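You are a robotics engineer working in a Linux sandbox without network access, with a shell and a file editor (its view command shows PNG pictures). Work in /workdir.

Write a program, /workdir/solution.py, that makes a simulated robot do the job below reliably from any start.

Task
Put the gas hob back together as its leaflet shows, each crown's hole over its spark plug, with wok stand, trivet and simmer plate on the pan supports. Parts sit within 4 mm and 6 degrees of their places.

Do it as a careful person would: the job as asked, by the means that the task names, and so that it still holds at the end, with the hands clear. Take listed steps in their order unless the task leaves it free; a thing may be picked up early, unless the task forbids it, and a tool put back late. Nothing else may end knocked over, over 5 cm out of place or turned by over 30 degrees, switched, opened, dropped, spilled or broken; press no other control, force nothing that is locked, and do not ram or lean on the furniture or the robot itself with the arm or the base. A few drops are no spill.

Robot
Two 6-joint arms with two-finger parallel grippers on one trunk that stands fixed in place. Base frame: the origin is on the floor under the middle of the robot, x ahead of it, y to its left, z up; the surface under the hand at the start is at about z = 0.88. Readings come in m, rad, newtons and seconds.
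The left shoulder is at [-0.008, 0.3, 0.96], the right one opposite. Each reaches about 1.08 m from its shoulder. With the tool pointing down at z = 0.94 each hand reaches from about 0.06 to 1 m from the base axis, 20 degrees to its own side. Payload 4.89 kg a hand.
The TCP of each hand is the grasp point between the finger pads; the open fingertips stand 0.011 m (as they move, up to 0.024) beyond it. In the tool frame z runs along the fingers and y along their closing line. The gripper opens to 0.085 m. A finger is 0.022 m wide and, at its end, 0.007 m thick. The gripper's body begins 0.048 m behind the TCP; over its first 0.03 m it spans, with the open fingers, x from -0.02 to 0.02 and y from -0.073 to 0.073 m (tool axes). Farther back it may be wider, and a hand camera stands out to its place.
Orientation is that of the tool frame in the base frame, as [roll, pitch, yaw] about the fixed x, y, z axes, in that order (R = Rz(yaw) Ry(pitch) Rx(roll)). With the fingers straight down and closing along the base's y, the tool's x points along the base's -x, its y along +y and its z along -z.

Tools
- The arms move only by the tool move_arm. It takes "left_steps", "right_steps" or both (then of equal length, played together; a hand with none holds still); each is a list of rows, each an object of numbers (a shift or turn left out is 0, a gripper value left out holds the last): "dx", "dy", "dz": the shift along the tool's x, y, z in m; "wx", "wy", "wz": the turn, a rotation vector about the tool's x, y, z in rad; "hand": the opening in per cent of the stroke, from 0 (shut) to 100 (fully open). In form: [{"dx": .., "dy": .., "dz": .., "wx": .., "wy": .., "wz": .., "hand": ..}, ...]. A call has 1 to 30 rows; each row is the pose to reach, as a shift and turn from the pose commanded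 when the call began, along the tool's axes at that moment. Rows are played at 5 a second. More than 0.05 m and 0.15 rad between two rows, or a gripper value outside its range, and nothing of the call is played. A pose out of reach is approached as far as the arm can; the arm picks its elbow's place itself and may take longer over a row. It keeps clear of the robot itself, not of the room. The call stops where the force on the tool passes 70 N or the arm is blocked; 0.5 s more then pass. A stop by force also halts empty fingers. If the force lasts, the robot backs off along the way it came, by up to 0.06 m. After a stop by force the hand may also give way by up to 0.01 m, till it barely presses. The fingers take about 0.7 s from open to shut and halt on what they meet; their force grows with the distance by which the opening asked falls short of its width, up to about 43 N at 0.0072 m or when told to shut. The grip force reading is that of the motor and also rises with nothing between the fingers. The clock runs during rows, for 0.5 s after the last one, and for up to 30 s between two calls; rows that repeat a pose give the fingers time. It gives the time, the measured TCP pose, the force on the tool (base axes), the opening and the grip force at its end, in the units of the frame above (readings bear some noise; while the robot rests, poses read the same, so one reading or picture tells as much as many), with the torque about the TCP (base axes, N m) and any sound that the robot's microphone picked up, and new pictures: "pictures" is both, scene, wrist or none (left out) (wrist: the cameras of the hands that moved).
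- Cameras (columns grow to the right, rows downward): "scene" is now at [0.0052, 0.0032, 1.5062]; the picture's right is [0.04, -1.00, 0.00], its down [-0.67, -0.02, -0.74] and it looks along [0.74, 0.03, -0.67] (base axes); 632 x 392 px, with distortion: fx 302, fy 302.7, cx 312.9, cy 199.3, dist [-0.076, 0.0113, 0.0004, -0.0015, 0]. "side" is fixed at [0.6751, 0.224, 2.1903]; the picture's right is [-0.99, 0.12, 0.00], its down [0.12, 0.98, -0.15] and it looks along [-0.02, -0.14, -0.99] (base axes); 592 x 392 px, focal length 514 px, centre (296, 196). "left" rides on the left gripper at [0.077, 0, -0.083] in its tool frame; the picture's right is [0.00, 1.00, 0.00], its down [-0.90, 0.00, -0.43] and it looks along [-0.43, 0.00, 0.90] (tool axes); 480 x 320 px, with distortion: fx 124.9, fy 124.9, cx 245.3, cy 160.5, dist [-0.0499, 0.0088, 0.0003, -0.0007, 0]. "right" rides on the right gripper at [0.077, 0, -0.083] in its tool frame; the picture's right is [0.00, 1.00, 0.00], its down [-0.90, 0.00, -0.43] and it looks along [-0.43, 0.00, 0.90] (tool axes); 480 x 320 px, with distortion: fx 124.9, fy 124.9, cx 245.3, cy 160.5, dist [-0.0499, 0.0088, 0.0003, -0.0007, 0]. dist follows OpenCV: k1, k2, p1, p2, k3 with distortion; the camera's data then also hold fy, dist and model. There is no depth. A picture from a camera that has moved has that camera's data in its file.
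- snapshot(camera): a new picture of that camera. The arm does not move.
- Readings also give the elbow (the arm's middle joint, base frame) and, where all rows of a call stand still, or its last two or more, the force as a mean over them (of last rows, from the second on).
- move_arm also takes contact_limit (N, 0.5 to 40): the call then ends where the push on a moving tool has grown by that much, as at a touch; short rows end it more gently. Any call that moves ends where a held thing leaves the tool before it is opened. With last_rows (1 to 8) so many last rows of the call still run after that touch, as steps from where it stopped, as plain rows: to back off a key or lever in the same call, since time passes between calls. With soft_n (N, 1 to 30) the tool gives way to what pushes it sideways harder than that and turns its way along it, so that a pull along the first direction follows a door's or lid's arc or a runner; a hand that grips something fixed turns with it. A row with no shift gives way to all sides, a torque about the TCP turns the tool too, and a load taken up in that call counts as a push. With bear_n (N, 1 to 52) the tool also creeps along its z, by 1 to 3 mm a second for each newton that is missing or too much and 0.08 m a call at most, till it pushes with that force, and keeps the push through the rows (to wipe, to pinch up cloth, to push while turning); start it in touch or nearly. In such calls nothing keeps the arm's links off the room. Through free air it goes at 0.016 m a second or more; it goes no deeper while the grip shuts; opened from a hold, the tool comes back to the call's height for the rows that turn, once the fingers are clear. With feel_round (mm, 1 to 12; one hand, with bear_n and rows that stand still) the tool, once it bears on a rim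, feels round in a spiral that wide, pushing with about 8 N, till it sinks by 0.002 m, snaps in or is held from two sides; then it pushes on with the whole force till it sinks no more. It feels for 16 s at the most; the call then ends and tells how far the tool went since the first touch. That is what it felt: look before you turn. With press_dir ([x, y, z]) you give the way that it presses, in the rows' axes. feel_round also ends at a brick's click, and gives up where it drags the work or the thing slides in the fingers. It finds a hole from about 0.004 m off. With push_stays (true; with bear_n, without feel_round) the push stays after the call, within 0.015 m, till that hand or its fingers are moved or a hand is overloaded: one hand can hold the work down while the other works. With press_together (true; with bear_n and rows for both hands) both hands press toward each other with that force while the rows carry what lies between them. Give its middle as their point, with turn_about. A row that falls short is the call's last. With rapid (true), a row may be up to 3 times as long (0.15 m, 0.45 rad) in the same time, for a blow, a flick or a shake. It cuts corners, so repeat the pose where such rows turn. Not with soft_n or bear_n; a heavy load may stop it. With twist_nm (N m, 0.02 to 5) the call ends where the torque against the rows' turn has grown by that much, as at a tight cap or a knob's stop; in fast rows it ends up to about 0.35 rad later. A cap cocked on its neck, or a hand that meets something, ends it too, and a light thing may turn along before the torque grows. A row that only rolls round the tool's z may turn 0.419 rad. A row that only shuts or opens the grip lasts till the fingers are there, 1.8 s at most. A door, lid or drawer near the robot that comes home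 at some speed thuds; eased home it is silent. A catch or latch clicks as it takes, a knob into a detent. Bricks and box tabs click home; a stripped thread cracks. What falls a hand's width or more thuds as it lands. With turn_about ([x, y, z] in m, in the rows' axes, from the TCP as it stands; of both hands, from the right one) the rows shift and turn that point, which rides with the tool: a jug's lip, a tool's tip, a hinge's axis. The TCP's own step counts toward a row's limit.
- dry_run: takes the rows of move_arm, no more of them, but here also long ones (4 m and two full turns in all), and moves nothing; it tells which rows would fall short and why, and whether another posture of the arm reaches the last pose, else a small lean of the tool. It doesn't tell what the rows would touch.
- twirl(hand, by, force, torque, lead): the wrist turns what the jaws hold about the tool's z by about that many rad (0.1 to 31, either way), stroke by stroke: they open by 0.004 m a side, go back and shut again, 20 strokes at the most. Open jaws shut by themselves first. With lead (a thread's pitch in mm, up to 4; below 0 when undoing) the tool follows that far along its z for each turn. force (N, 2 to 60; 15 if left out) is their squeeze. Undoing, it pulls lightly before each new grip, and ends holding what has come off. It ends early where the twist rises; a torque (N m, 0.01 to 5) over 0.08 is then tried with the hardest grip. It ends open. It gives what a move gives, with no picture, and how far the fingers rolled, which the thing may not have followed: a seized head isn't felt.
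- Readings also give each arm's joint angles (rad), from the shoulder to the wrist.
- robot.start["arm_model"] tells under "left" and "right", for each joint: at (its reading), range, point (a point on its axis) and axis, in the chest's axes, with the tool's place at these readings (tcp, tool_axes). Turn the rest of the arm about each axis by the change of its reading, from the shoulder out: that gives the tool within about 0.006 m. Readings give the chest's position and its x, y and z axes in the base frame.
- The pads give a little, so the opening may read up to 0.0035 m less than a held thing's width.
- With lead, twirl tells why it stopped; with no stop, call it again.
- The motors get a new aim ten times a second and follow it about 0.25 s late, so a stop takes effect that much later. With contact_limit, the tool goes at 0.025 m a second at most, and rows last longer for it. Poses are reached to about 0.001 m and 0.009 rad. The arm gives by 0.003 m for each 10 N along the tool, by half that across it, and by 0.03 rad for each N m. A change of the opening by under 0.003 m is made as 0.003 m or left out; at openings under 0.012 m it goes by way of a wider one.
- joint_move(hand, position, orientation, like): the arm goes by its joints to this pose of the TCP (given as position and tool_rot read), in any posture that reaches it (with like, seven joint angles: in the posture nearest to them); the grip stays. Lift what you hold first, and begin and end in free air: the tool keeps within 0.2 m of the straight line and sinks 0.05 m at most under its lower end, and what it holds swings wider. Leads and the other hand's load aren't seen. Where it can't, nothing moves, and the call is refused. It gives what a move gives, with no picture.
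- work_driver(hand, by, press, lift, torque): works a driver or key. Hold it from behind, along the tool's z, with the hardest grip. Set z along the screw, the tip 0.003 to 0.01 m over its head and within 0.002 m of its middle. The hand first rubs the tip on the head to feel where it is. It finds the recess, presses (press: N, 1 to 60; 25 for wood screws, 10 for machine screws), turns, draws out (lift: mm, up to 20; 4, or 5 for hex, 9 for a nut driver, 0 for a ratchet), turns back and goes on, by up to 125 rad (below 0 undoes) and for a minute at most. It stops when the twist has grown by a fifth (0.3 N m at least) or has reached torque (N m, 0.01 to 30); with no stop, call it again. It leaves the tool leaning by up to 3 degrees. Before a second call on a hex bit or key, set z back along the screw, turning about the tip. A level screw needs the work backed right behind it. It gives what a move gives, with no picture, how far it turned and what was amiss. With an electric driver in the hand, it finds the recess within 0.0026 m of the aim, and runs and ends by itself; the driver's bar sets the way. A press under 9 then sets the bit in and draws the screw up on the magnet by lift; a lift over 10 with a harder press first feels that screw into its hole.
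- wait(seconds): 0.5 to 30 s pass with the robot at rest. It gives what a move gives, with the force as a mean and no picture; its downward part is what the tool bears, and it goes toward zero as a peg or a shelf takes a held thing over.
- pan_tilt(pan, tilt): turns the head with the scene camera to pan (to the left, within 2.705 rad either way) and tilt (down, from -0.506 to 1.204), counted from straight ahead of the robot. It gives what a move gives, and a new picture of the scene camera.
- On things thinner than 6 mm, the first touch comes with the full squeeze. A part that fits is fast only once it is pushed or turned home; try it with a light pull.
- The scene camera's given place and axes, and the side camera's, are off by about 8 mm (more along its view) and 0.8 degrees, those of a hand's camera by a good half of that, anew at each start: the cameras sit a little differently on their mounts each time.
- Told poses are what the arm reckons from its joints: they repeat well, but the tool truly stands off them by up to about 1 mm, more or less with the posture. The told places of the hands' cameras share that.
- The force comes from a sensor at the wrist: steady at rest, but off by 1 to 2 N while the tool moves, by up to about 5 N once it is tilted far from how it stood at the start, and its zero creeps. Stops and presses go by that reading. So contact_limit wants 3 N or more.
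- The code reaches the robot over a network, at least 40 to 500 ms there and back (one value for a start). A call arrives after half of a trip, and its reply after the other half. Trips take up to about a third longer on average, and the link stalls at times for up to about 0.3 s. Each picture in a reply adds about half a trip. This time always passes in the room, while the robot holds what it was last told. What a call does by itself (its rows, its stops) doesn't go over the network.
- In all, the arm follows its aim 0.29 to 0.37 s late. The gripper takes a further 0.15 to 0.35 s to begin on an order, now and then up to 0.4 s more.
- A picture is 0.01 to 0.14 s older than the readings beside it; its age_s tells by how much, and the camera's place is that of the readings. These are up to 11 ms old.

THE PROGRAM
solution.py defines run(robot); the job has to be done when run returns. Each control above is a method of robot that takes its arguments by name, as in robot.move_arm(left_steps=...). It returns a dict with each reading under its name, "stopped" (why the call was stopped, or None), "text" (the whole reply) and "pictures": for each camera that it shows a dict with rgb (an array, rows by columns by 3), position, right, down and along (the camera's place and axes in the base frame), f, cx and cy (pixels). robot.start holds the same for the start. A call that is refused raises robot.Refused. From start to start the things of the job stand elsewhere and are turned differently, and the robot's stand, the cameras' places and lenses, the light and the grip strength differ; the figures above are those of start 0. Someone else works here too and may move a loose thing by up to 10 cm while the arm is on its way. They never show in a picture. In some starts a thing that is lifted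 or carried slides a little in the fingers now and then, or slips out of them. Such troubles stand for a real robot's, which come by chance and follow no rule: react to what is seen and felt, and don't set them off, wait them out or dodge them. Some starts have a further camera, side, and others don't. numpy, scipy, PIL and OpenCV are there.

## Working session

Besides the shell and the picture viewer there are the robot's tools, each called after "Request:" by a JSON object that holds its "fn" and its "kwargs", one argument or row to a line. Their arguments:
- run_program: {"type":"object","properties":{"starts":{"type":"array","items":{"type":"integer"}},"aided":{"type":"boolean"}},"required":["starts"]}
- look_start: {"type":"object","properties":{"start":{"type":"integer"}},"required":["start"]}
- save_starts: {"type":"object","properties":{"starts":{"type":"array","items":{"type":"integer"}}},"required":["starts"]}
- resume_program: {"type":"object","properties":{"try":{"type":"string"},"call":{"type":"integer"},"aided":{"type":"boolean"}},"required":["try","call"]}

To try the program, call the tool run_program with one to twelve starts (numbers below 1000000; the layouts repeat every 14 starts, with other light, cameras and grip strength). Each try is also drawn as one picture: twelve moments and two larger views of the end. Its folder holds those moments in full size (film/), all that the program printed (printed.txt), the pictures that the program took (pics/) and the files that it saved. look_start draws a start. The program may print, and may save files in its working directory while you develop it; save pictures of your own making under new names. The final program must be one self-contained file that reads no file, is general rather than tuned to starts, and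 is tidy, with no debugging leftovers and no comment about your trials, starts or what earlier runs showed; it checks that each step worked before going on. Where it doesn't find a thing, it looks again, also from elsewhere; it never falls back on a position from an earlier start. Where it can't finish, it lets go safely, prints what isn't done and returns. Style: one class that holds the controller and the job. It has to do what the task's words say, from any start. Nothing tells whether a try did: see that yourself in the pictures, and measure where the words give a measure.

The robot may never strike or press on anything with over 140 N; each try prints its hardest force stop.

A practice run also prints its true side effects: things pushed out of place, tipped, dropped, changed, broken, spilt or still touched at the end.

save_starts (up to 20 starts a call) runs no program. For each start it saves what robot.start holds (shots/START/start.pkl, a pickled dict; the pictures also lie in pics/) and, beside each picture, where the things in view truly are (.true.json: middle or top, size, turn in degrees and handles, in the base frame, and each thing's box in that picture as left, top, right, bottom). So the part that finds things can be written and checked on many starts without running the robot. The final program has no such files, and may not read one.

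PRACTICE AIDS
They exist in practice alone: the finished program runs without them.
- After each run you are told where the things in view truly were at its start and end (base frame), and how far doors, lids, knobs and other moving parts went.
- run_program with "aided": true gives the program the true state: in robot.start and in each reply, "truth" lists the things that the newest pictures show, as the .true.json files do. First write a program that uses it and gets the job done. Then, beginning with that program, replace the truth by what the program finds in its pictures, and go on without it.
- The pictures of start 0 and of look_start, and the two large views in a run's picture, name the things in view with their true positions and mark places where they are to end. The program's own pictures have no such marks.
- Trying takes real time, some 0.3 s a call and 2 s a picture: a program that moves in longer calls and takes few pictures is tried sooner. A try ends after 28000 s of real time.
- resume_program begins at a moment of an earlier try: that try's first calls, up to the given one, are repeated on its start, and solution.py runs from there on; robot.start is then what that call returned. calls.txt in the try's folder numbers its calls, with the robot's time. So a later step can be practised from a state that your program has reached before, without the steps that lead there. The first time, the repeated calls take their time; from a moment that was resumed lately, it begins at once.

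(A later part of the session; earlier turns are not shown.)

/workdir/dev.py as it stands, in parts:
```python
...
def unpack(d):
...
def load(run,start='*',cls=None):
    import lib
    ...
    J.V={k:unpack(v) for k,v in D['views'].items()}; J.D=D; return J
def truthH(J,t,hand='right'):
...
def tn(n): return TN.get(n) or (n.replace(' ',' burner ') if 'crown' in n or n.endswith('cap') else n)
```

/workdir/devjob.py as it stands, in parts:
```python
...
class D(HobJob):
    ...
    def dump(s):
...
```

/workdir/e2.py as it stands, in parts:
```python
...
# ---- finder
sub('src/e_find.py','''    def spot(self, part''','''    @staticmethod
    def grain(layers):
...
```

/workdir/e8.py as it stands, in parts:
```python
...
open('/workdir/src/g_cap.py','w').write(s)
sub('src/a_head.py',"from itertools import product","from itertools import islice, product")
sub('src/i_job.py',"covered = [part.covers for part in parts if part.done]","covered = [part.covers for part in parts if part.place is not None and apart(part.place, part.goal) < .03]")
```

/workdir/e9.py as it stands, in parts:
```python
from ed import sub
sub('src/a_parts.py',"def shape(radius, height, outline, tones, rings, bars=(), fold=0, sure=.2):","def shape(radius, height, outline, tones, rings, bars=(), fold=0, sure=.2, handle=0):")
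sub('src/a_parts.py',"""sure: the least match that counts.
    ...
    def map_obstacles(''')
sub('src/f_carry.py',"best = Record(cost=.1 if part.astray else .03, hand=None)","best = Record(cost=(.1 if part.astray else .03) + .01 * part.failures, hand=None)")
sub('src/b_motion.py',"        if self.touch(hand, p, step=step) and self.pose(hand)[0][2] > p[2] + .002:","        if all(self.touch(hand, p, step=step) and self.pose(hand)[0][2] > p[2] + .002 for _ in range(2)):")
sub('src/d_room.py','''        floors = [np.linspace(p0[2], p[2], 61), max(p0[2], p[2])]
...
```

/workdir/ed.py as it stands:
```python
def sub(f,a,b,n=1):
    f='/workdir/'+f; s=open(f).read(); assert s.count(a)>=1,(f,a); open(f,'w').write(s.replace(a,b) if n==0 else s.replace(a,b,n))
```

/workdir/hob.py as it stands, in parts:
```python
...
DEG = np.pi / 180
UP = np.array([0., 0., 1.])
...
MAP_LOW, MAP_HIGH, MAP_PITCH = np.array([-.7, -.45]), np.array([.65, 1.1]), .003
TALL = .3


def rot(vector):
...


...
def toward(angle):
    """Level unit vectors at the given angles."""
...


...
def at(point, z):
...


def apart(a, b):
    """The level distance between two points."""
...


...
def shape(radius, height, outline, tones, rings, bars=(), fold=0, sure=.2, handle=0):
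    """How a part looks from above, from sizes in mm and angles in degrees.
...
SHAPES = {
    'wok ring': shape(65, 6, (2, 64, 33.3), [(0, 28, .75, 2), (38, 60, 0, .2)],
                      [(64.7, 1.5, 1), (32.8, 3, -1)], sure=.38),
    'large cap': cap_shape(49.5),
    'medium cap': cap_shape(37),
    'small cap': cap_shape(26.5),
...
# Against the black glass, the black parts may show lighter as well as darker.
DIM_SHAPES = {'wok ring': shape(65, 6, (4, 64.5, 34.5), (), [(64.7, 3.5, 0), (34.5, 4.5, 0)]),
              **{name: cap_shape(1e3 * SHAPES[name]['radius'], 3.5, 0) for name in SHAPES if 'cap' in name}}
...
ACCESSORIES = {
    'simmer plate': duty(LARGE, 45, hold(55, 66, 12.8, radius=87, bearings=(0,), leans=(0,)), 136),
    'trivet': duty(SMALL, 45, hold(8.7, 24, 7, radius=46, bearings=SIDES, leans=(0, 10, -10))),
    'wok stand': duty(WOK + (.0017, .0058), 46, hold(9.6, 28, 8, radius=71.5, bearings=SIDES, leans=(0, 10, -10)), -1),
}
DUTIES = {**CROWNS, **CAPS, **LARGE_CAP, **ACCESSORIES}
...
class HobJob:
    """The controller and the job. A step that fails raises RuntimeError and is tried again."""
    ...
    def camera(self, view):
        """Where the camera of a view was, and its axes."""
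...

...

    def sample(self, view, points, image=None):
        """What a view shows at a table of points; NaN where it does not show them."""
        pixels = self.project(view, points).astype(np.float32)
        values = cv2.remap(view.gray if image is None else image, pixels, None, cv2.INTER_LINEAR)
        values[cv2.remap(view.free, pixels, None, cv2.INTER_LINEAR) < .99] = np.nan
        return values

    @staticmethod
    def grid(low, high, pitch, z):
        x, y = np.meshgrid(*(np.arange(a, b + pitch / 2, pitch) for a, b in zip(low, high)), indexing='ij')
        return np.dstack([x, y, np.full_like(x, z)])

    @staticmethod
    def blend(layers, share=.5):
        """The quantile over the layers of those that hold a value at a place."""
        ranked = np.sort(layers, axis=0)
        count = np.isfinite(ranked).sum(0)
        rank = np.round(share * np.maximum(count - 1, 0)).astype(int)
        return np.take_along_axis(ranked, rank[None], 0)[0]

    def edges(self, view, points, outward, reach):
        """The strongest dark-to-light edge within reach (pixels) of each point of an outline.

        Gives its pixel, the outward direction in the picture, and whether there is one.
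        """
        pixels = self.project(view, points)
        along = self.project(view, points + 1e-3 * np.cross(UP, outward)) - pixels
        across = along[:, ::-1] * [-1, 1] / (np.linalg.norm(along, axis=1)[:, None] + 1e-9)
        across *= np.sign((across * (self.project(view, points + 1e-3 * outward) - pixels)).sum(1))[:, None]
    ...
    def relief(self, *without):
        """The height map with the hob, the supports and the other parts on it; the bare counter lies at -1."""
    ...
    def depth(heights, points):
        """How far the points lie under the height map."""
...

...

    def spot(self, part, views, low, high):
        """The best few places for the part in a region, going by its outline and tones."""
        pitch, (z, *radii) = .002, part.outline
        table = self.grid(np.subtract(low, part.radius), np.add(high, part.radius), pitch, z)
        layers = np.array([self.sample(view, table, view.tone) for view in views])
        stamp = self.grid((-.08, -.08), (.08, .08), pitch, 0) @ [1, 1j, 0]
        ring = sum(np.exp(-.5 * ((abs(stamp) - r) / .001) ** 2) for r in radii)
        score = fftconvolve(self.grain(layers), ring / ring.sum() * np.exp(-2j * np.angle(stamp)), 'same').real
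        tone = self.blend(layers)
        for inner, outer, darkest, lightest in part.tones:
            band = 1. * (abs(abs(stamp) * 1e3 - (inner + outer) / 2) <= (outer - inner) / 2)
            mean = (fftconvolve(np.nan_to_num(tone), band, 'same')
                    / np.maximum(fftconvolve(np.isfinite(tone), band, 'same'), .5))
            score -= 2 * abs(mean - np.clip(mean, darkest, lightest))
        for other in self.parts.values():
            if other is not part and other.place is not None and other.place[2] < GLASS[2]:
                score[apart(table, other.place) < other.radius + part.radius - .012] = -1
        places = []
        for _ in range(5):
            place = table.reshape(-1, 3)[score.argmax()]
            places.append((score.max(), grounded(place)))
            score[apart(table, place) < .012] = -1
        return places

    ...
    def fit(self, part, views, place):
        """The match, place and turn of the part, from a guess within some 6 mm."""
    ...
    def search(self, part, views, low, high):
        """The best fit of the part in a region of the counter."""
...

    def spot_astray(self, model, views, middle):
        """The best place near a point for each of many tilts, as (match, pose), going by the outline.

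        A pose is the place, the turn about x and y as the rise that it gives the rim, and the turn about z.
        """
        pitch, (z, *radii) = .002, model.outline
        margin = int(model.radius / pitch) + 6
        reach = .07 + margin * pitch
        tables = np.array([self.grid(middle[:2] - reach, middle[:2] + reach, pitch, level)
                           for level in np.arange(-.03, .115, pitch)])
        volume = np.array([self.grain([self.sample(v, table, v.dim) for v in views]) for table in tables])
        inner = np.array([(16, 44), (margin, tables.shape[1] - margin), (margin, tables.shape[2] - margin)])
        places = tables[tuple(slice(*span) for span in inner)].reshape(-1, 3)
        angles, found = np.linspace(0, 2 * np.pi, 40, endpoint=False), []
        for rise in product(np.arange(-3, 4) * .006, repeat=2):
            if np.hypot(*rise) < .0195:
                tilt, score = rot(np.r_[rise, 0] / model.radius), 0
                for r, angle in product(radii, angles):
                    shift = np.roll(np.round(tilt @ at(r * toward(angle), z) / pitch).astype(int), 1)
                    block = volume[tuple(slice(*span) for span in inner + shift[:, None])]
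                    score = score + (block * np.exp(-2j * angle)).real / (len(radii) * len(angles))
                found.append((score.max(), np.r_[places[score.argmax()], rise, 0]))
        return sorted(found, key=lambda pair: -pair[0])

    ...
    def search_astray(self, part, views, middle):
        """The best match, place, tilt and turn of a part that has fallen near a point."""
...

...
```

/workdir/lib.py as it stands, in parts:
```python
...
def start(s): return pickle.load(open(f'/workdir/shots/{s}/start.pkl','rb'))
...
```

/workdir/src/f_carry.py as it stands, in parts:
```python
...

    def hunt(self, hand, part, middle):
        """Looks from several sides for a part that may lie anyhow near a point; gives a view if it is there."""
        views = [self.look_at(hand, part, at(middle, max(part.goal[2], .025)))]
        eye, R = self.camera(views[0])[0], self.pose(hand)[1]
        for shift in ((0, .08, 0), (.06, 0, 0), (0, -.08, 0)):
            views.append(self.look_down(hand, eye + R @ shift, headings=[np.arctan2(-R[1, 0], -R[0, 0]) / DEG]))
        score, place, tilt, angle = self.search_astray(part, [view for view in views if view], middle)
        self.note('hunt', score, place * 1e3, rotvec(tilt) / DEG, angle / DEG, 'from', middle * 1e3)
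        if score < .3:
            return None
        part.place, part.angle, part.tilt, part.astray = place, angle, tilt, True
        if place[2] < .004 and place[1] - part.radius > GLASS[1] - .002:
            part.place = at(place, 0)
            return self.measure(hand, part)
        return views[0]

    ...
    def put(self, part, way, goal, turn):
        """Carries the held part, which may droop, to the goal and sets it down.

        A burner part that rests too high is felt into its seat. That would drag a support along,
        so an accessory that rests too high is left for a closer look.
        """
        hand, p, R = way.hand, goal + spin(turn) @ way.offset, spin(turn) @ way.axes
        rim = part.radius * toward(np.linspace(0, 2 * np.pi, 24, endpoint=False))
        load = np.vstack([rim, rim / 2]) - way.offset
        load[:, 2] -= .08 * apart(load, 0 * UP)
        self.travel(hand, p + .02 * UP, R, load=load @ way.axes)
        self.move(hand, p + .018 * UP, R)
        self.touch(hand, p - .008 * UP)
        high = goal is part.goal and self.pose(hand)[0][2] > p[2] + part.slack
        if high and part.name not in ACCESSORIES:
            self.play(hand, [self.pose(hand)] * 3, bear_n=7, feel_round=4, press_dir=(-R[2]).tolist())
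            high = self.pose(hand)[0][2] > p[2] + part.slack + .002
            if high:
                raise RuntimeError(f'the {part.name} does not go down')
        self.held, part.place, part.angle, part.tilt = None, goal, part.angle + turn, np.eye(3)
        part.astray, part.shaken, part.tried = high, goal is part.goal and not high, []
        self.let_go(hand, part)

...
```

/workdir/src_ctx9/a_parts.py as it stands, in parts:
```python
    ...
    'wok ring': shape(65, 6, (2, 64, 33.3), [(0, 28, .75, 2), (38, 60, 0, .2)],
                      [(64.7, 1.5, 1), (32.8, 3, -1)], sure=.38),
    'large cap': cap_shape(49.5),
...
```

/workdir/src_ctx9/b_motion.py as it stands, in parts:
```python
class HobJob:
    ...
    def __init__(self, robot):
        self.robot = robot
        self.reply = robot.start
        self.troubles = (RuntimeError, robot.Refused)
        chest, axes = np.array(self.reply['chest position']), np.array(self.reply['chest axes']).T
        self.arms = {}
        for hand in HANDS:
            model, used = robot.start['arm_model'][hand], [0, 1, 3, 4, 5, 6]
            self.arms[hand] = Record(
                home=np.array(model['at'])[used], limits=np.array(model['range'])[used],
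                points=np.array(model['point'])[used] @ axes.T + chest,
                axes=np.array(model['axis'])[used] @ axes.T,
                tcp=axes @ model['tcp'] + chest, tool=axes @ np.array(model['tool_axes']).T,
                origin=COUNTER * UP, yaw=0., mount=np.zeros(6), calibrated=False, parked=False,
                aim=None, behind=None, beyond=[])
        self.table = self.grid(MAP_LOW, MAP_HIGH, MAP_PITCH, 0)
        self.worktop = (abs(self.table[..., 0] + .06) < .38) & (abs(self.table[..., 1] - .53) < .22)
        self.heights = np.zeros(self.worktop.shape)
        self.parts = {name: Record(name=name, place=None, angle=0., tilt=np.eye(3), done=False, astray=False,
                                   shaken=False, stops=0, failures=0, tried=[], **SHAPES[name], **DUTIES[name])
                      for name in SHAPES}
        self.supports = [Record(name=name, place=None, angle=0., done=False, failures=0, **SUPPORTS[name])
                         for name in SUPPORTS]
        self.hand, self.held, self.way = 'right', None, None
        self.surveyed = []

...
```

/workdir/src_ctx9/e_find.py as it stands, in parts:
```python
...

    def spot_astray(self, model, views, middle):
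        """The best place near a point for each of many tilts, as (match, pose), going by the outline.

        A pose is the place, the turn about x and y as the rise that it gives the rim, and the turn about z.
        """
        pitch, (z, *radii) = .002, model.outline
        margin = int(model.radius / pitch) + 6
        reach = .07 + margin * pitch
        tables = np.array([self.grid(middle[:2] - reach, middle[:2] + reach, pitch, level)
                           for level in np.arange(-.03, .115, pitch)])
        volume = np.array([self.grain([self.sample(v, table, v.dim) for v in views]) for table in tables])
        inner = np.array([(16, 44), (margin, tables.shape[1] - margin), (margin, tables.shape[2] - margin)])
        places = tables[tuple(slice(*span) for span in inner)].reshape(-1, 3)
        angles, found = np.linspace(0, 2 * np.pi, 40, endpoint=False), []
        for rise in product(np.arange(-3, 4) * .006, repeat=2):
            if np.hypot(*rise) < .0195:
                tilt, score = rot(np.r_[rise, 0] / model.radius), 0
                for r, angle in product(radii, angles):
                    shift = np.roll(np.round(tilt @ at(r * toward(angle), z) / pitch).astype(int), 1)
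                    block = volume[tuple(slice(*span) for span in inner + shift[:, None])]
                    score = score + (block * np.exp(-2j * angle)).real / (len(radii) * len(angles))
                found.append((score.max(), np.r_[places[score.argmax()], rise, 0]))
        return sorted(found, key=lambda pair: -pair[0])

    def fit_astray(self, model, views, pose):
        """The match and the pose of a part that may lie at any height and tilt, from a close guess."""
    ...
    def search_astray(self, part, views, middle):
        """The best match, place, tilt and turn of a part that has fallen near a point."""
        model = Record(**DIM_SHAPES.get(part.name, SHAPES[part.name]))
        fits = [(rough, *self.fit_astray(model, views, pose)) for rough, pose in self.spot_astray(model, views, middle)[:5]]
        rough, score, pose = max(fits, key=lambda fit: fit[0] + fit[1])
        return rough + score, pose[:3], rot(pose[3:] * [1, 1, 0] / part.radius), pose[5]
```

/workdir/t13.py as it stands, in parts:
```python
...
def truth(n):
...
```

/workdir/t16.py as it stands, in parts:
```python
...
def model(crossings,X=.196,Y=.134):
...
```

```bash
cd /workdir && cat dev.py | head -60; cat t13.py | head -30; ls t5*.py; head -40 t50.py
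```

```text
import sys; sys.path.insert(0,'/workdir')
import pickle, numpy as np, copy, hob, glob, cv2
from hob import *
from lib import save
import os
for _f in "abc":
    if os.getcwd()=="/workdir" and os.path.exists(f"v/{_f}.png"): os.remove(f"v/{_f}.png")
np.set_printoptions(precision=4,suppress=True,linewidth=170)
def pack(v):
    d=dict(vars(v)); d['rgb']=v.rgb.astype(np.uint8); d['free']=v.free>0; d.pop('gray'); d.pop('tone',0); d.pop('dim',0); return d
def unpack(d):
    v=Record(**d); v.rgb=v.rgb.astype(np.float32); v.gray=v.rgb.mean(2); v.free=v.free.astype(np.float32); v.dim=np.sqrt(cv2.GaussianBlur(v.gray,(0,0),.6)/255); v.tone=(v.rgb/(.9*np.percentile(v.rgb,90,axis=(0,1)))).min(2).astype(np.float32); return v
def load(run,start='*',cls=None):
    import lib
    f=glob.glob(f'/workdir/runs/{run:03d}_start{start}')[0]; D=pickle.load(open(f+'/data.pkl','rb')); J=(cls or hob.HobJob)(Record(start=lib.start(0),Refused=KeyError)); J.arms=D['arms']; [vars(a).setdefault('beyond',[]) for a in J.arms.values()]; J.start=int(f.split('start')[-1])
    J.V={k:unpack(v) for k,v in D['views'].items()}; J.D=D; return J
def truthH(J,t,hand='right'):
    return J.to_hob(hand,np.array(t['centre'],float),np.eye(3))[0],np.radians(t.get('yaw',0))-J.arms[hand].yaw
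TN={'wok ring':'wok burner ring','wok cap':'wok centre cap','trivet':'brass trivet','left support':'left pan support','right support':'right pan support'}
def tn(n): return TN.get(n) or (n.replace(' ',' burner ') if 'crown' in n or n.endswith('cap') else n)
"plans on all layouts with truth places"
from mock import *
import json,time,sys
def truth(n):
    R,t=lib.toK(n); T={}
    for f in glob.glob(f'/workdir/shots/{n}/**/*.true.json',recursive=True):
        d=json.load(open(f)); d=d['things'] if isinstance(d,dict) else d
        for x in d:
            if 'centre' in x: T[x['name']]=(R.T@(np.array(x['centre'])-t)-[.7305,-.39,.88],np.radians(x.get('yaw',0))-np.arctan2(R[1,0],R[0,0]))
    return T
H0=load(34,14).D['heights']
def setup(n,cls=HobJob):
    J=cls(Bot(n)); frame(J,n); T=truth(n); J.hand='right' if n in(9,12) else 'left'; J.heights=H0.copy()
    for a in J.arms.values(): a.calibrated=True
    for k,P in J.parts.items():
        c,y=T[tn(k)]
        if 'simmer' in k: y=y-134*DEG; c=c-.0125*toward(y)
        P.place,P.angle=at(c,0),y; J.heights[apart(J.table,c)<P.radius+.02]=0
    J.heights[(J.heights<.04)&(J.table[...,0]<-.17)]=0
    return J
if __name__=='__main__':
  for n in map(int,sys.argv[1:]):
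    J=setup(n); t0=time.time(); out=[]
    for names in(CROWNS,CAPS,ACCESSORIES):
        parts=[J.parts[k] for k in names]
        for it in range(8):
            ready=[p for p in parts if not p.done and (not p.after or J.parts[p.after].done)]
            if not ready: break
            P,w=min(((p,J.plan(p)) for p in ready),key=lambda x:x[1].cost)
            if not w.hand: out.append('FAIL '+str([p.name for p in ready])); break
t5.py
t50.py
t51.py
t52.py
t53.py
t54.py
t55.py
t56.py
t57.py
t58.py
from dev import *
import lib
out=[]
for f in glob.glob('runs/04[23]_start*/data.pkl'):
    D=pickle.load(open(f,'rb')); J=hob.HobJob(Record(start=lib.start(0),Refused=KeyError)); J.arms=D['arms']
    for k,v in D['views'].items():
        if v['hand']:
            q=J.solve(v['hand'],*J.to_hob(v['hand'],*v['pose']))
            if q is None: out.append((0,f[5:17],k[:30],v['pose'][0])); continue
            e=J.chain(v['hand'],q)[2][2]; out.append((np.linalg.norm(e-[0,0,1.36]),f[5:17],v['hand'],e,q[:2]))
out.sort(key=lambda x:x[0])
for o in out[:14]: print(*o)
J=load(43,105)
for p in[(-412.8,563.4,48),(-418.9,530.6,47.8),(-419.7,538.8,83)]: e=J.chain('right',J.solve('right',np.array(p)/1e3,down(0)))[2][2]; print(e,np.linalg.norm(e-[0,0,1.36]))
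```

```bash
cd /workdir && cat > t60.py <<'E'
"survey scores on all stored runs"
from dev import *
import sys,lib,t13,warnings; warnings.simplefilter('ignore')
from multiprocessing import Pool
def one(d):
    run,st=int(d.split('/')[-1][:3]),int(d.split('start')[-1]); J=load(run,st); V=[v for k,v in J.V.items() if k.split()[1]=='None' and 'survey' in k]
    T=t13.truth(st%14); out=[]
    if not V: return d,[]
    for P in J.parts.values():
        sc,pl,an=J.search(P,V,(-.45,.3),(.28,.8)); c,y=T[tn(P.name)]
        if 'simmer' in P.name: c=c-.0125*toward(y-134*DEG)
        if sc>P.sure/2: P.place=pl
        out.append((P.name,sc/P.sure,apart(pl,c)*1e3))
    return d,out
if __name__=='__main__':
    ds=sorted(sum([glob.glob(f'/workdir/runs/{a}') for a in sys.argv[1:]],[]))
    with Pool(6) as p: R=p.map(one,ds)
    for d,o in R:
        bad=[f'{n} {s:.2f} e{e:.0f}' for n,s,e in o if s<.7 or e>8]
        if bad: print(d[-12:],bad)
    for i,n in enumerate(SHAPES): s=np.array([o[i][1] for d,o in R if o]); print(n,np.round(np.percentile(s,[0,10,50]),2),end='; ')
E
nproc; time python t60.py '04[468]_start*'
```

```text
2
Still running in the background as job /tmp/bash_jobs.1000/56b0e408d747 (pid 11138).
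```

```bash
ps aux --sort=-%cpu | head -8 | cut -c1-130; free -m; cat /tmp/bash_jobs.1000/56b0e408d747/stdout /tmp/bash_jobs.1000/56b0e408d747/stderr | tail
```

```text
USER       PID %CPU %MEM    VSZ   RSS TTY      STAT START   TIME COMMAND
               total        used        free      shared  buff/cache   available
Mem:            3984        2572        1479          13         114        1412
Swap:              0           0           0
2
```

```bash
cd /workdir && kill -- -$(cat /tmp/bash_jobs.1000/56b0e408d747/pid); python - <<'E'
from ed import sub
sub('dev.py',"def load(run,start='*',cls=None):","def load(run,start='*',cls=None,keep=lambda k:True):")
sub('dev.py',"for k,v in D['views'].items()}; J.D=D","for k,v in D['views'].items() if keep(k)}; D['views']=None; J.D=D")
sub('t60.py',"J=load(run,st); V=[v for k,v in J.V.items() if k.split()[1]=='None' and 'survey' in k]","J=load(run,st,keep=lambda k:k.split()[1]=='None' and 'survey' in k); V=list(J.V.values())")
sub('t60.py',"Pool(6)","Pool(2)")
E
time timeout 550 python t60.py '04[68]_start*'
```

```text
046_start126 ['small crown 0.69 e1', 'medium crown 0.68 e1']
046_start128 ['small crown 0.60 e1', 'medium crown 0.62 e1', 'large crown 0.67 e1', 'simmer plate 0.67 e0']
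046_start129 ['simmer plate 0.69 e1']
046_start130 ['small crown 0.66 e2', 'medium crown 0.70 e2', 'large crown 0.69 e1']
046_start134 ['medium crown 0.66 e1']
046_start136 ['small crown 0.60 e1', 'medium crown 0.63 e0', 'large crown 0.62 e0', 'wok crown 0.70 e1', 'simmer plate 0.60 e1']
046_start138 ['small crown 0.58 e2', 'medium crown 0.57 e1', 'large crown 0.57 e1', 'wok crown 0.68 e0', 'simmer plate 0.61 e0']
046_start139 ['small crown 0.61 e2', 'medium crown 0.58 e1', 'large crown 0.62 e1', 'simmer plate 0.58 e1']
048_start142 ['small crown 0.60 e1', 'medium crown 0.58 e2', 'large crown 0.61 e1', 'simmer plate 0.54 e1']
048_start143 ['small crown 0.64 e0', 'simmer plate 0.64 e1']
048_start145 ['simmer plate 0.63 e1']
048_start147 ['small crown 0.47 e2', 'medium crown 0.53 e1', 'large crown 0.53 e2', 'simmer plate 0.48 e2']
048_start148 ['small crown 0.56 e2', 'medium crown 0.57 e1', 'large crown 0.59 e1', 'wok crown 0.64 e2', 'simmer plate 0.60 e1']
048_start149 ['medium crown 0.68 e1', 'simmer plate 0.65 e1']
048_start153 ['small crown 0.66 e1', 'medium crown 0.63 e2', 'large crown 0.67 e2', 'simmer plate 0.57 e2']
048_start166 ['simmer plate 0.70 e1']
wok ring [0.81 0.92 1.09]; large cap [0.88 1.   1.16]; medium cap [0.81 0.93 1.1 ]; small cap [0.95 1.05 1.21]; wok cap [0.79 0.94 1.14]; small crown [0.47 0.58 0.73]; medium crown [0.53 0.58 0.71]; large crown [0.53 0.6  0.72]; wok crown [0.64 0.7  0.86]; trivet [0.71 0.75 0.85]; simmer plate [0.48 0.57 0.7 ]; wok stand [0.72 0.79 1.03]; 
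real	0m43.005s
user	1m21.689s
sys	0m0.894s
```

```bash
cd /workdir && cat > t61.py <<'E'
"close scores (measure, approach) relative to sure"
from dev import *
import sys,lib,t13,warnings; warnings.simplefilter('ignore')
from multiprocessing import Pool
def one(d):
    run,st=int(d.split('/')[-1][:3]),int(d.split('start')[-1]); J=load(run,st,keep=lambda k:'measure' in k or 'approach' in k); out=[]
    for k,v in J.V.items():
        n=[n for n in SHAPES if k[4:].startswith(n)]
        if not n or tn(n[0]) not in v.truth: continue
        P=J.parts[n[0]]; t=v.truth[tn(P.name)]; c,y=truthH(J,t,v.hand)
        if t['tilt']>1 or c[2]>P.height/2+.002 or apart(c,J.camera(v)[0])>.16: continue
        if 'simmer' in P.name: c=c-.0125*toward(y-134*DEG)
        sc,pl,an=J.fit(P,[v],at(c,0)); out.append((P.name,'measure' in k,sc/P.sure,st))
    return out
if __name__=='__main__':
    ds=sorted(sum([glob.glob(f'/workdir/runs/{a}') for a in sys.argv[1:]],[]))
    with Pool(2) as p: R=sum(p.map(one,ds),[])
    for n in SHAPES:
        for m in(True,False):
            s=sorted((o[2],o[3]) for o in R if o[0]==n and o[1]==m); print(n if m else '    appr',' '.join(f'{a:.2f}@{b}' for a,b in s[:3]),f'med {s[len(s)//2][0]:.2f}' if s else '',end='' if m else '\n')
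E
timeout 550 python t61.py '04[68]_start*'; for n in "small crown" "medium crown" "large crown" "wok crown" "wok ring" "wok cap" "trivet" "simmer plate" "wok stand"; do echo -n "$n: "; grep -h "## check $n [-0-9.]* (" runs/04[68]_start*/log.txt | sed -E "s/.*check $n ([-0-9.]*) .*/\1/" | sort -n | awk '{a[NR]=$1} END{for(i=1;i<=16&&i<=NR;i++) printf "%s ",a[i]; print "med",a[int(NR/2)]}'; done;  grep -hE "## check [a-z]* crown [-0-9.]* [0-9]" runs/04[68]_start*/log.txt | awk '{print $6,$7}' | sort -n | tail -4 | tr '\n' ';'; grep -hE "## check [a-z]* crown [-0-9.]* [0-9]" runs/04[68]_start*/log.txt | awk '{print $7}' | sort -n | tail -4 | tr '\n' ';'
```

```text
wok ring 1.15@130 1.17@132 1.23@135 med 1.32    appr 1.28@126 1.29@139 1.35@153 med 1.46
large cap 1.61@137 1.61@139 1.61@150 med 1.97    appr  
medium cap 1.29@150 1.33@137 1.36@135 med 1.53    appr 1.27@139 1.32@136 1.32@130 med 1.46
small cap 1.60@128 1.63@142 1.68@126 med 1.84    appr 1.40@145 1.45@129 1.45@130 med 1.59
wok cap 1.49@136 1.66@143 1.66@136 med 2.03    appr 1.50@139 1.52@142 1.54@126 med 1.77
small crown 1.79@139 1.83@126 1.91@143 med 2.11    appr 1.31@139 1.36@126 1.46@136 med 1.81
medium crown 1.66@139 1.69@148 1.74@127 med 2.00    appr 1.13@136 1.19@127 1.20@142 med 1.54
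large crown 1.57@126 1.64@136 1.64@129 med 1.92    appr 1.09@142 1.17@139 1.18@136 med 1.47
wok crown 1.81@148 1.83@136 1.90@142 med 2.06    appr 1.52@148 1.62@126 1.64@136 med 1.83
trivet 1.63@139 1.64@126 1.65@129 med 1.80    appr 1.34@149 1.37@129 1.38@135 med 1.61
simmer plate      appr  
wok stand 1.33@139 1.38@129 1.38@139 med 1.72    appr 1.05@139 1.08@139 1.16@129 med 1.42
small crown: 0.41 0.43 0.45 0.45 0.46 0.46 0.47 0.47 0.47 0.49 0.50 0.51 0.52 0.53 0.53 0.55 med 0.50
medium crown: 0.30 0.34 0.34 0.35 0.35 0.35 0.36 0.36 0.37 0.37 0.37 0.38 0.39 0.40 0.40 0.40 med 0.39
large crown: 0.37 0.39 0.40 0.41 0.42 0.43 0.44 0.44 0.44 0.44 0.44 0.44 0.45 0.45 0.47 0.47 med 0.45
wok crown: 0.36 0.38 0.39 0.40 0.41 0.41 0.42 0.42 0.42 0.42 0.44 0.44 0.45 0.45 0.45 0.46 med 0.44
wok ring: 0.22 0.23 0.23 0.23 0.23 0.24 0.24 0.24 0.24 0.25 0.25 0.25 0.26 0.26 0.27 0.28 med 0.25
wok cap: 0.11 0.12 0.12 0.12 0.12 0.12 0.12 0.12 0.12 0.12 0.23 0.27 0.28 0.29 0.29 0.30 med 0.29
trivet: 0.30 0.34 0.35 0.35 0.36 0.36 0.36 0.37 0.37 0.37 0.38 0.38 0.38 0.39 0.39 0.39 med 0.41
simmer plate: 0.22 0.22 0.23 0.24 0.26 0.26 0.26 0.26 0.26 0.27 0.27 0.28 0.29 0.29 0.31 0.31 med 0.32
wok stand: 0.45 0.45 0.47 0.47 0.48 0.48 0.50 0.51 0.51 0.51 0.51 0.52 0.52 0.53 0.53 0.54 med 0.55
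0.10 0.04;0.11 0.05;0.12 0.04;0.12 0.05;0.04;0.04;0.05;0.05;
```

```bash
cd /workdir && python - <<'E'
from ed import sub
sub('src/a_parts.py',"[(64.7, 1.5, 1), (32.8, 3, -1)], sure=.38)","[(64.7, 1.5, 1), (32.8, 3, -1)], sure=.33)")
E
grep -l hunts.pkl t*.py; ls runs/*/hunts.pkl | wc -l; cat > t62.py <<'E'
"collect all hunts into one small dataset"
from dev import *
import lib
out=[]
for f in sorted(glob.glob('/workdir/runs/*/hunts.pkl')):
    d=f.split('/')[-2]; run,st=int(d[:3]),int(d.split('start')[-1]); H=pickle.load(open(f,'rb')); D=pickle.load(open(f.replace('hunts','data'),'rb')); seen=[]
    for h in H:
        t=h['truth']
        if not t or not all(k in D['views'] for k in h['keys']): continue
        key=(h['name'],tuple(np.round(t['centre'],2)),tuple(np.round(h['middle'],2)))
        if key in seen: continue
        seen.append(key); h=dict(h,views=[D['views'][k] for k in h['keys']],arms=D['arms'],id=f'{run}/{st}'); out.append(h)
print(len(out)); pickle.dump(out,open('/workdir/hunts_all.pkl','wb'))
E
python t62.py; python - <<'E'
from dev import *
import lib
H=[h for h in pickle.load(open('/workdir/hunts_all.pkl','rb')) if h['id']=='48/143'][:1]
J=hob.HobJob(Record(start=lib.start(0),Refused=KeyError)); J.arms=H[0]['arms']
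T=J.grid((-.2,.09),(-.02,.28),.0006,.043)
im=[np.nan_to_num(J.sample(v,T,v.dim))[::-1,::-1]*400 for v in map(unpack,H[0]['views'])]
cv2.imwrite('/workdir/v/a.png',np.hstack(im))
E
```

```text
34
153[ WARN:0@0.621] global loadsave.cpp:1063 imwrite_ Unsupported depth image for selected encoder is fallbacked to CV_8U.
```

View /workdir/v/a.png

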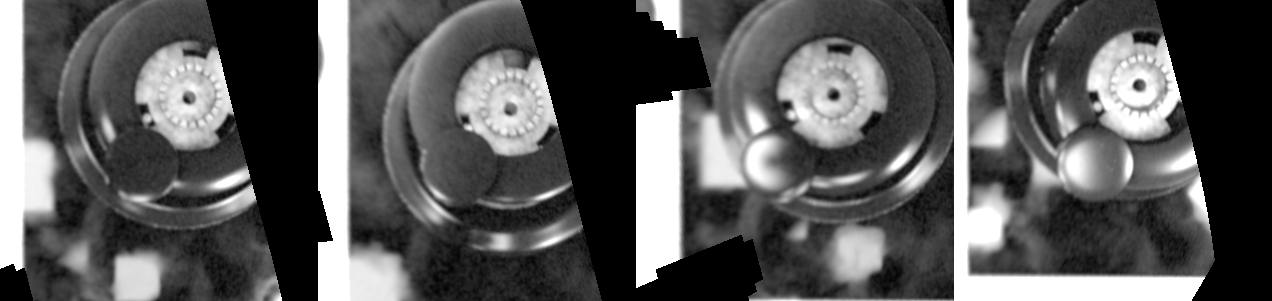

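```bash
cd /workdir && python build.py && cp hob.py hob_old.py && python - <<'E'
from ed import sub
sub('src/e_find.py','''    def spot(self, part, views, low, high):
''','''    @staticmethod
    def off_tone(model, tone, pitch):
        """For each place in a table of tones, how far those round it are from the part's."""
        reach = int(model.radius / pitch) + 7
        radii, off = 1e3 * pitch * np.hypot(*np.mgrid[-reach:reach + 1, -reach:reach + 1]), 0
        for inner, outer, darkest, lightest in model.tones:
            band = 1. * (abs(radii - (inner + outer) / 2) <= (outer - inner) / 2)
            mean = (fftconvolve(np.nan_to_num(tone), band, 'same')
                    / np.maximum(fftconvolve(np.isfinite(tone), band, 'same'), .5))
            off = off + abs(mean - np.clip(mean, darkest, lightest))
        return off

    def spot(self, part, views, low, high):
''')
sub('src/e_find.py','''        tone = self.blend(layers)
        for inner, outer, darkest, lightest in part.tones:
            band = 1. * (abs(abs(stamp) * 1e3 - (inner + outer) / 2) <= (outer - inner) / 2)
            mean = (fftconvolve(np.nan_to_num(tone), band, 'same')
                    / np.maximum(fftconvolve(np.isfinite(tone), band, 'same'), .5))
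            score -= 2 * abs(mean - np.clip(mean, darkest, lightest))
''','''        score -= 2 * self.off_tone(part, self.blend(layers), pitch)
''')
sub('src/e_find.py','''        places = tables[tuple(slice(*span) for span in inner)].reshape(-1, 3)
''','''        places = tables[tuple(slice(*span) for span in inner)].reshape(-1, 3)
        tones = [self.blend([self.sample(v, table + z * UP, v.tone) for v in views], .3) for table in tables[16:44]]
        off = np.array([self.off_tone(model, tone, pitch)[margin:-margin, margin:-margin] for tone in tones])
''')
sub('src/e_find.py',"tilt, score = rot(np.r_[rise, 0] / model.radius), 0","tilt, score = rot(np.r_[rise, 0] / model.radius), -TONE_WEIGHT * off")
sub('src/a_parts.py',"shape(65, 6, (4, 64.5, 34.5), (), [","shape(65, 6, (4, 64.5, 34.5), [(38, 60, 0, .2)], [")
sub('src/a_head.py',"TALL = .3\n","TALL = .3\nTONE_WEIGHT = 1\n")
E
python build.py; cat > t63.py <<'E'
"evaluate stray finder: t63.py TAG 'code' [names]"
from dev import *
import lib,sys,time,warnings; warnings.simplefilter('ignore')
from multiprocessing import Pool
cv2.setNumThreads(1)
H=pickle.load(open('/workdir/hunts_all.pkl','rb')); S=lib.start(0)
exec(sys.argv[2])
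def one(i):
    h=H[i]; J=hob.HobJob(Record(start=S,Refused=KeyError)); J.arms=h['arms']; V=[unpack(v) for v in h['views']]; P=J.parts[h['name']]
    for k,(p,d) in h['state'].items(): J.parts[k].place,J.parts[k].done=p,d
    c,y=truthH(J,h['truth'],V[0].hand)
    if 'simmer' in P.name: c=c-.0125*toward(y-134*DEG)
    sc,pl,tilt,an=J.search_astray(P,V,h['middle']); mid=pl+tilt@UP*P.height/2
    return i,h['id'],P.name,bool(abs(c-h['middle'])[:2].max()<.068),sc,apart(mid,c)*1e3,(mid-c)[2]*1e3,h['truth']['tilt'],(c*1e3).round()
if __name__=='__main__':
    with Pool(2) as p: R=p.map(one,[i for i,h in enumerate(H) if len(sys.argv)<4 or any(a in h['name'] for a in sys.argv[3:])],1)
    pickle.dump(R,open(f'/workdir/hunt_{sys.argv[1]}.pkl','wb'))
    I=[r for r in R if r[3]]; ok=[r for r in I if r[5]<6]; print('in range',len(I),'found',len(ok),'found>.3',sum(r[4]>.3 for r in ok),'out of range',len(R)-len(I),'junk>.3',sum(r[4]>.3 and r[5]>=6 for r in R))
E
(time timeout 570 python t63.py w0 'hob.TONE_WEIGHT=0') 2>&1 | grep -E "range|real"
```

```text
in range 114 found 99 found>.3 99 out of range 39 junk>.3 24
real	1m50.511s
```

```bash
cd /workdir && timeout 570 python t63.py w1 'hob.TONE_WEIGHT=1'; cat > t64.py <<'E'
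import pickle,sys
A,B=[{r[0]:r for r in pickle.load(open(f'/workdir/hunt_{a}.pkl','rb'))} for a in sys.argv[1:3]]
last=None
for i,b in B.items():
    a=A[i]
    if (b[3] and (b[5]>6 or a[5]>6 or b[4]<.4)) or (not b[3] and b[5]>6 and b[4]>.25):
        print(i,b[1],b[2],'in' if b[3] else 'OUT',f'{a[4]:.2f} e{a[5]:.0f} -> {b[4]:.2f} e{b[5]:.0f} dz{b[6]:.0f} t{b[7]}',b[8].astype(int))
E
python t64.py w0 w1
```

```text
in range 114 found 92 found>.3 89 out of range 39 junk>.3 13
3 42/42 small crown in 0.39 e1 -> 0.39 e1 dz-1 t180 [-370  360   10]
6 42/45 small crown in 0.37 e0 -> 0.37 e0 dz-0 t180 [-236  481   10]
7 42/45 small crown OUT 0.39 e112 -> 0.39 e112 dz42 t180 [-236  481   10]
8 42/45 small crown in 0.39 e0 -> 0.39 e0 dz0 t180 [-236  481   10]
9 42/45 small crown OUT 0.42 e111 -> 0.42 e111 dz40 t180 [-236  481   10]
10 42/45 small crown in 0.33 e1 -> 0.33 e1 dz2 t180 [-236  480    9]
11 42/45 small crown OUT 0.35 e85 -> 0.28 e111 dz39 t180 [-236  480    9]
12 42/45 small crown OUT 0.36 e152 -> 0.33 e65 dz40 t180 [-236  480    9]
13 42/45 small crown OUT 0.32 e57 -> 0.35 e66 dz50 t180 [-236  480    9]
14 42/45 small crown OUT 0.60 e127 -> 0.32 e82 dz8 t180 [-236  480    9]
19 42/57 wok cap OUT 0.44 e134 -> 0.36 e134 dz46 t0 [-66 286   8]
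21 42/57 large cap in 0.48 e16 -> 0.48 e16 dz3 t3 [ 126 -181   31]
26 42/58 wok cap in 0.48 e97 -> 0.42 e4 dz-2 t13 [-71 259  12]
28 42/58 small cap in 0.71 e57 -> 0.54 e57 dz7 t6 [ -81 -105   10]
29 42/58 small cap OUT 0.47 e453 -> 0.47 e453 dz52 t6 [ -75 -102   10]
30 42/58 medium cap in 0.38 e1 -> 0.38 e1 dz2 t0 [125 150  29]
31 42/58 medium cap in 0.36 e1 -> 0.36 e1 dz2 t0 [125 150  29]
34 42/64 small cap in 0.40 e1 -> 0.40 e1 dz0 t0 [-54 -35   8]
39 42/64 wok cap OUT 0.45 e125 -> 0.38 e137 dz38 t11 [-62 297   7]
44 42/65 small cap in 0.78 e100 -> 0.62 e100 dz11 t0 [-78 -63   7]
46 42/74 wok stand in 0.41 e1 -> 0.29 e1 dz-0 t4 [-177  408   32]
47 42/74 trivet in 0.85 e1 -> 0.24 e32 dz37 t3 [-187  -60   28]
49 42/75 wok stand in 0.74 e2 -> -0.37 e50 dz17 t10 [-162  208   39]
50 42/75 trivet in 0.92 e0 -> 0.34 e0 dz3 t6 [-130 -107   22]
52 42/82 wok stand in 0.39 e1 -> 0.30 e1 dz1 t8 [-166  441   31]
53 42/82 trivet in 0.81 e1 -> 0.22 e94 dz20 t13 [-215   16   18]
54 42/82 trivet in 0.85 e1 -> 0.21 e54 dz19 t13 [-215   16   18]
63 43/103 wok stand in 0.66 e1 -> -0.14 e112 dz26 t16 [-157  158   47]
70 43/103 simmer plate in 0.53 e2 -> 0.14 e2 dz-6 t21 [57 74 43]
85 44/116 large crown in 0.31 e1 -> 0.29 e1 dz0 t11 [  58 -124   59]
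91 44/120 large crown in 0.30 e7 -> 0.25 e87 dz39 t0 [ 123 -163   19]
92 44/120 large crown in 0.30 e9 -> 0.22 e66 dz43 t0 [ 124 -163   19]
95 44/120 large crown in 0.29 e8 -> 0.21 e80 dz41 t0 [ 124 -163   19]
99 44/120 large crown in 0.30 e4 -> 0.24 e140 dz33 t0 [ 124 -163   19]
100 44/120 large crown in 0.32 e5 -> 0.18 e81 dz50 t0 [ 123 -162   19]
101 44/120 large crown in 0.30 e17 -> 0.16 e85 dz44 t0 [ 122 -163   19]
102 44/120 large crown in 0.25 e76 -> 0.09 e106 dz48 t0 [ 122 -163   19]
108 44/120 large crown OUT 0.32 e33 -> 0.28 e16 dz20 t6 [ 121 -163   21]
109 44/120 large crown in 0.28 e78 -> 0.19 e64 dz42 t6 [ 121 -163   21]
113 44/120 large crown in 0.28 e88 -> 0.22 e65 dz41 t0 [ 123 -162   19]
115 44/120 large crown in 0.24 e65 -> 0.11 e78 dz47 t0 [ 122 -163   19]
119 44/120 large crown in 0.30 e2 -> 0.16 e61 dz34 t0 [ 124 -163   19]
128 44/123 large crown OUT 0.31 e14 -> 0.30 e14 dz-44 t13 [-301  420   60]
134 46/137 wok stand in 0.83 e1 -> -0.32 e93 dz5 t0 [-76 169  66]
144 48/143 wok cap in 0.47 e66 -> 0.44 e0 dz-2 t0 [-119  196   40]
145 48/143 wok cap in 0.47 e45 -> 0.41 e1 dz2 t0 [-119  196   40]
146 48/143 wok cap in 0.50 e46 -> 0.38 e87 dz14 t0 [-118  196   40]
149 48/145 simmer plate in 0.35 e0 -> 0.35 e0 dz-4 t4 [-158  371   15]
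151 48/149 wok stand in 0.83 e0 -> -0.20 e77 dz9 t0 [-73 169  66]
```

```bash
cd /workdir && python - <<'E'
from ed import sub
sub('t62.py',"arms=D['arms'],","arms=D['arms'],heights=D['heights'].astype(np.float32),")
sub('t63.py',"    c,y=truthH","    J.heights=h['heights']\n    for x,d in zip(J.supports,h['sup']): x.done=d; x.place=x.goal if d or P.name in ACCESSORIES else None\n    c,y=truthH")
sub('src/e_find.py','''    def spot_astray(self, model, views, middle):
        """The best place near a point for each of many tilts, as (match, pose), going by the outline.

        A pose is the place, the turn about x and y as the rise that it gives the rim, and the turn about z.
        """
''','''    def unlikely(self, part, model, views, tables, pitch):
        """What speaks against each place of some tables: wrong tones, nothing to rest on, earlier vain tries."""
        tones = [self.blend([self.sample(v, table + model.outline[0] * UP, v.tone) for v in views], .3) for table in tables]
        tops = maximum_filter(np.maximum(self.relief(part.name), 0), 2 * int(part.radius / MAP_PITCH))
        return (TONE_WEIGHT * np.array([self.off_tone(model, tone, pitch) for tone in tones])
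                + 20 * np.maximum(-self.depth(tops, tables) - .008, 0)
                + .07 * sum(apart(tables, place) < .02 for place in part.sightings))

    def spot_astray(self, part, model, views, middle):
        """The best place near a point for each of many tilts, as (match, pose), going by the outline.

        A pose is the place, the turn about x and y as the rise that it gives the rim, and the turn about z.
        """
''')
sub('src/e_find.py','''        places = tables[tuple(slice(*span) for span in inner)].reshape(-1, 3)
        tones = [self.blend([self.sample(v, table + z * UP, v.tone) for v in views], .3) for table in tables[16:44]]
        off = np.array([self.off_tone(model, tone, pitch)[margin:-margin, margin:-margin] for tone in tones])
''','''        places = tables[tuple(slice(*span) for span in inner)].reshape(-1, 3)
        doubt = self.unlikely(part, model, views, tables[16:44], pitch)[:, margin:-margin, margin:-margin]
''')
sub('src/e_find.py',"-TONE_WEIGHT * off","-doubt")
sub('src/e_find.py',"radii, off = 1e3 * pitch * np.hypot(*np.mgrid[-reach:reach + 1, -reach:reach + 1]), 0","radii, off = 1e3 * pitch * np.hypot(*np.mgrid[-reach:reach + 1, -reach:reach + 1]), np.zeros(tone.shape)")
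sub('src/e_find.py',"            off = off + abs(","            off += abs(")
sub('src/e_find.py','''        model = Record(**DIM_SHAPES.get(part.name, SHAPES[part.name]))
        fits = [(rough, *self.fit_astray(model, views, pose)) for rough, pose in self.spot_astray(model, views, middle)[:5]]
''','''        model = Record(**DIM_SHAPES.get(part.name, {**SHAPES[part.name], 'tones': ()}))
        fits = [(rough, *self.fit_astray(model, views, pose))
                for rough, pose in self.spot_astray(part, model, views, middle)[:5]]
''')
sub('src/e_find.py','''        part.place, part.angle, part.tilt, part.astray = place, angle, tilt, True
''','''        part.place, part.angle, part.tilt, part.astray = place, angle, tilt, True
        part.sightings.append(place)
''')
sub('src/b_motion.py',"shaken=False, stops=0, failures=0, tried=[], **SHAPES[name], **DUTIES[name])","shaken=False, stops=0, failures=0, tried=[], sightings=[],\n                                   **SHAPES[name], **DUTIES[name])")
sub('src/f_carry.py',"part.astray, part.shaken, part.tried = high, goal is part.goal and not high, []","part.astray, part.shaken, part.tried, part.sightings = high, goal is part.goal and not high, [], []")
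E
python build.py; python t62.py; timeout 500 python t63.py w2 'hob.TONE_WEIGHT=2.5'; python t64.py w0 w2 | grep -v "44/120"
```

```text
153Traceback (most recent call last):
  File "<stdin>", line 38, in <module>
  File "/workdir/ed.py", line 2, in sub
    f='/workdir/'+f; s=open(f).read(); assert s.count(a)>=1,(f,a); open(f,'w').write(s.replace(a,b) if n==0 else s.replace(a,b,n))
                                              ^^^^^^^^^^^^^
AssertionError: ('/workdir/src/e_find.py', '        part.place, part.angle, part.tilt, part.astray = place, angle, tilt, True\n')
multiprocessing.pool.RemoteTraceback: 
"""
Traceback (most recent call last):
  File "/workdir/t63.py", line 15, in one
    sc,pl,tilt,an=J.search_astray(P,V,h['middle']); mid=pl+tilt@UP*P.height/2
                  ~~~~~~~~~~~~~~~^^^^^^^^^^^^^^^^^
  File "/workdir/hob.py", line 965, in search_astray
    for rough, pose in self.spot_astray(part, model, views, middle)[:5]]
                       ~~~~~~~~~~~~~~~~^^^^^^^^^^^^^^^^^^^^^^^^^^^^
  File "/workdir/hob.py", line 933, in spot_astray
    doubt = self.unlikely(part, model, views, tables[16:44], pitch)[:, margin:-margin, margin:-margin]
            ~~~~~~~~~~~~~^^^^^^^^^^^^^^^^^^^^^^^^^^^^^^^^^^^^^^^^^^
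  File "/workdir/hob.py", line 918, in unlikely
    + .07 * sum(apart(tables, place) < .02 for place in part.sightings))
                                                        ^^^^^^^^^^^^^^
AttributeError: 'types.SimpleNamespace' object has no attribute 'sightings'
"""

The above exception was the direct cause of the following exception:

Traceback (most recent call last):
  File "/workdir/t63.py", line 18, in <module>
    with Pool(2) as p: R=p.map(one,[i for i,h in enumerate(H) if len(sys.argv)<4 or any(a in h['name'] for a in sys.argv[3:])],1)
                         ~~~~~^^^^^^^^^^^^^^^^^^^^^^^^^^^^^^^^^^^^^^^^^^^^^^^^^^^^^^^^^^^^^^^^^^^^^^^^^^^^^^^^^^^^^^^^^^^^^^^^^^^
AttributeError: 'types.SimpleNamespace' object has no attribute 'sightings'
Traceback (most recent call last):
  File "/workdir/t64.py", line 2, in <module>
    A,B=[{r[0]:r for r in pickle.load(open(f'/workdir/hunt_{a}.pkl','rb'))} for a in sys.argv[1:3]]
                                      ~~~~^^^^^^^^^^^^^^^^^^^^^^^^^^^^^^^
FileNotFoundError: [Errno 2] No such file or directory: '/workdir/hunt_w2.pkl'
```

```bash
cd /workdir && python - <<'E'
from ed import sub
sub('src/f_carry.py','''        part.place, part.angle, part.tilt, part.astray = place, angle, tilt, True
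''','''        part.place, part.angle, part.tilt, part.astray = place, angle, tilt, True
        part.sightings.append(place)
''') if 'def hunt' in open('src/f_carry.py').read() else print('?')
sub('src/b_motion.py' if 'stops=0' in open('src/b_motion.py').read() else 'src/a_parts.py',"shaken=False, stops=0, failures=0, tried=[], **SHAPES[name], **DUTIES[name])","shaken=False, stops=0, failures=0, tried=[], sightings=[],\n                                   **SHAPES[name], **DUTIES[name])")
sub('src/f_carry.py',"part.astray, part.shaken, part.tried = high, goal is part.goal and not high, []","part.astray, part.shaken, part.tried, part.sightings = high, goal is part.goal and not high, [], []")
E
python build.py; timeout 500 python t63.py w2 'hob.TONE_WEIGHT=2.5' 2>&1 | tail -3; python t64.py w0 w2 | grep -v "44/120"
```

```text
in range 114 found 105 found>.3 104 out of range 39 junk>.3 14
3 42/42 small crown in 0.39 e1 -> 0.39 e1 dz-1 t180 [-370  360   10]
6 42/45 small crown in 0.37 e0 -> 0.37 e0 dz-0 t180 [-236  481   10]
7 42/45 small crown OUT 0.39 e112 -> 0.38 e83 dz-3 t180 [-236  481   10]
8 42/45 small crown in 0.39 e0 -> 0.39 e0 dz0 t180 [-236  481   10]
9 42/45 small crown OUT 0.42 e111 -> 0.39 e83 dz-6 t180 [-236  481   10]
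10 42/45 small crown in 0.33 e1 -> 0.33 e1 dz2 t180 [-236  480    9]
11 42/45 small crown OUT 0.35 e85 -> 0.36 e85 dz-4 t180 [-236  480    9]
12 42/45 small crown OUT 0.36 e152 -> 0.33 e161 dz23 t180 [-236  480    9]
13 42/45 small crown OUT 0.32 e57 -> 0.32 e56 dz4 t180 [-236  480    9]
14 42/45 small crown OUT 0.60 e127 -> 0.33 e80 dz16 t180 [-236  480    9]
19 42/57 wok cap OUT 0.44 e134 -> 0.35 e70 dz2 t0 [-66 286   8]
21 42/57 large cap in 0.48 e16 -> 0.48 e16 dz3 t3 [ 126 -181   31]
26 42/58 wok cap in 0.48 e97 -> 0.43 e1 dz2 t13 [-71 259  12]
28 42/58 small cap in 0.71 e57 -> 0.46 e0 dz1 t6 [ -81 -105   10]
30 42/58 medium cap in 0.38 e1 -> 0.38 e1 dz2 t0 [125 150  29]
31 42/58 medium cap in 0.36 e1 -> 0.36 e1 dz2 t0 [125 150  29]
34 42/64 small cap in 0.40 e1 -> 0.40 e1 dz0 t0 [-54 -35   8]
39 42/64 wok cap OUT 0.45 e125 -> 0.37 e137 dz38 t11 [-62 297   7]
44 42/65 small cap in 0.78 e100 -> 0.47 e1 dz3 t0 [-78 -63   7]
52 42/82 wok stand in 0.39 e1 -> 0.39 e1 dz1 t8 [-166  441   31]
85 44/116 large crown in 0.31 e1 -> 0.19 e134 dz-28 t11 [  58 -124   59]
128 44/123 large crown OUT 0.31 e14 -> 0.31 e14 dz-44 t13 [-301  420   60]
144 48/143 wok cap in 0.47 e66 -> 0.44 e0 dz-2 t0 [-119  196   40]
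145 48/143 wok cap in 0.47 e45 -> 0.41 e1 dz2 t0 [-119  196   40]
146 48/143 wok cap in 0.50 e46 -> 0.40 e1 dz2 t0 [-118  196   40]
149 48/145 simmer plate in 0.35 e0 -> 0.35 e0 dz-4 t4 [-158  371   15]
```

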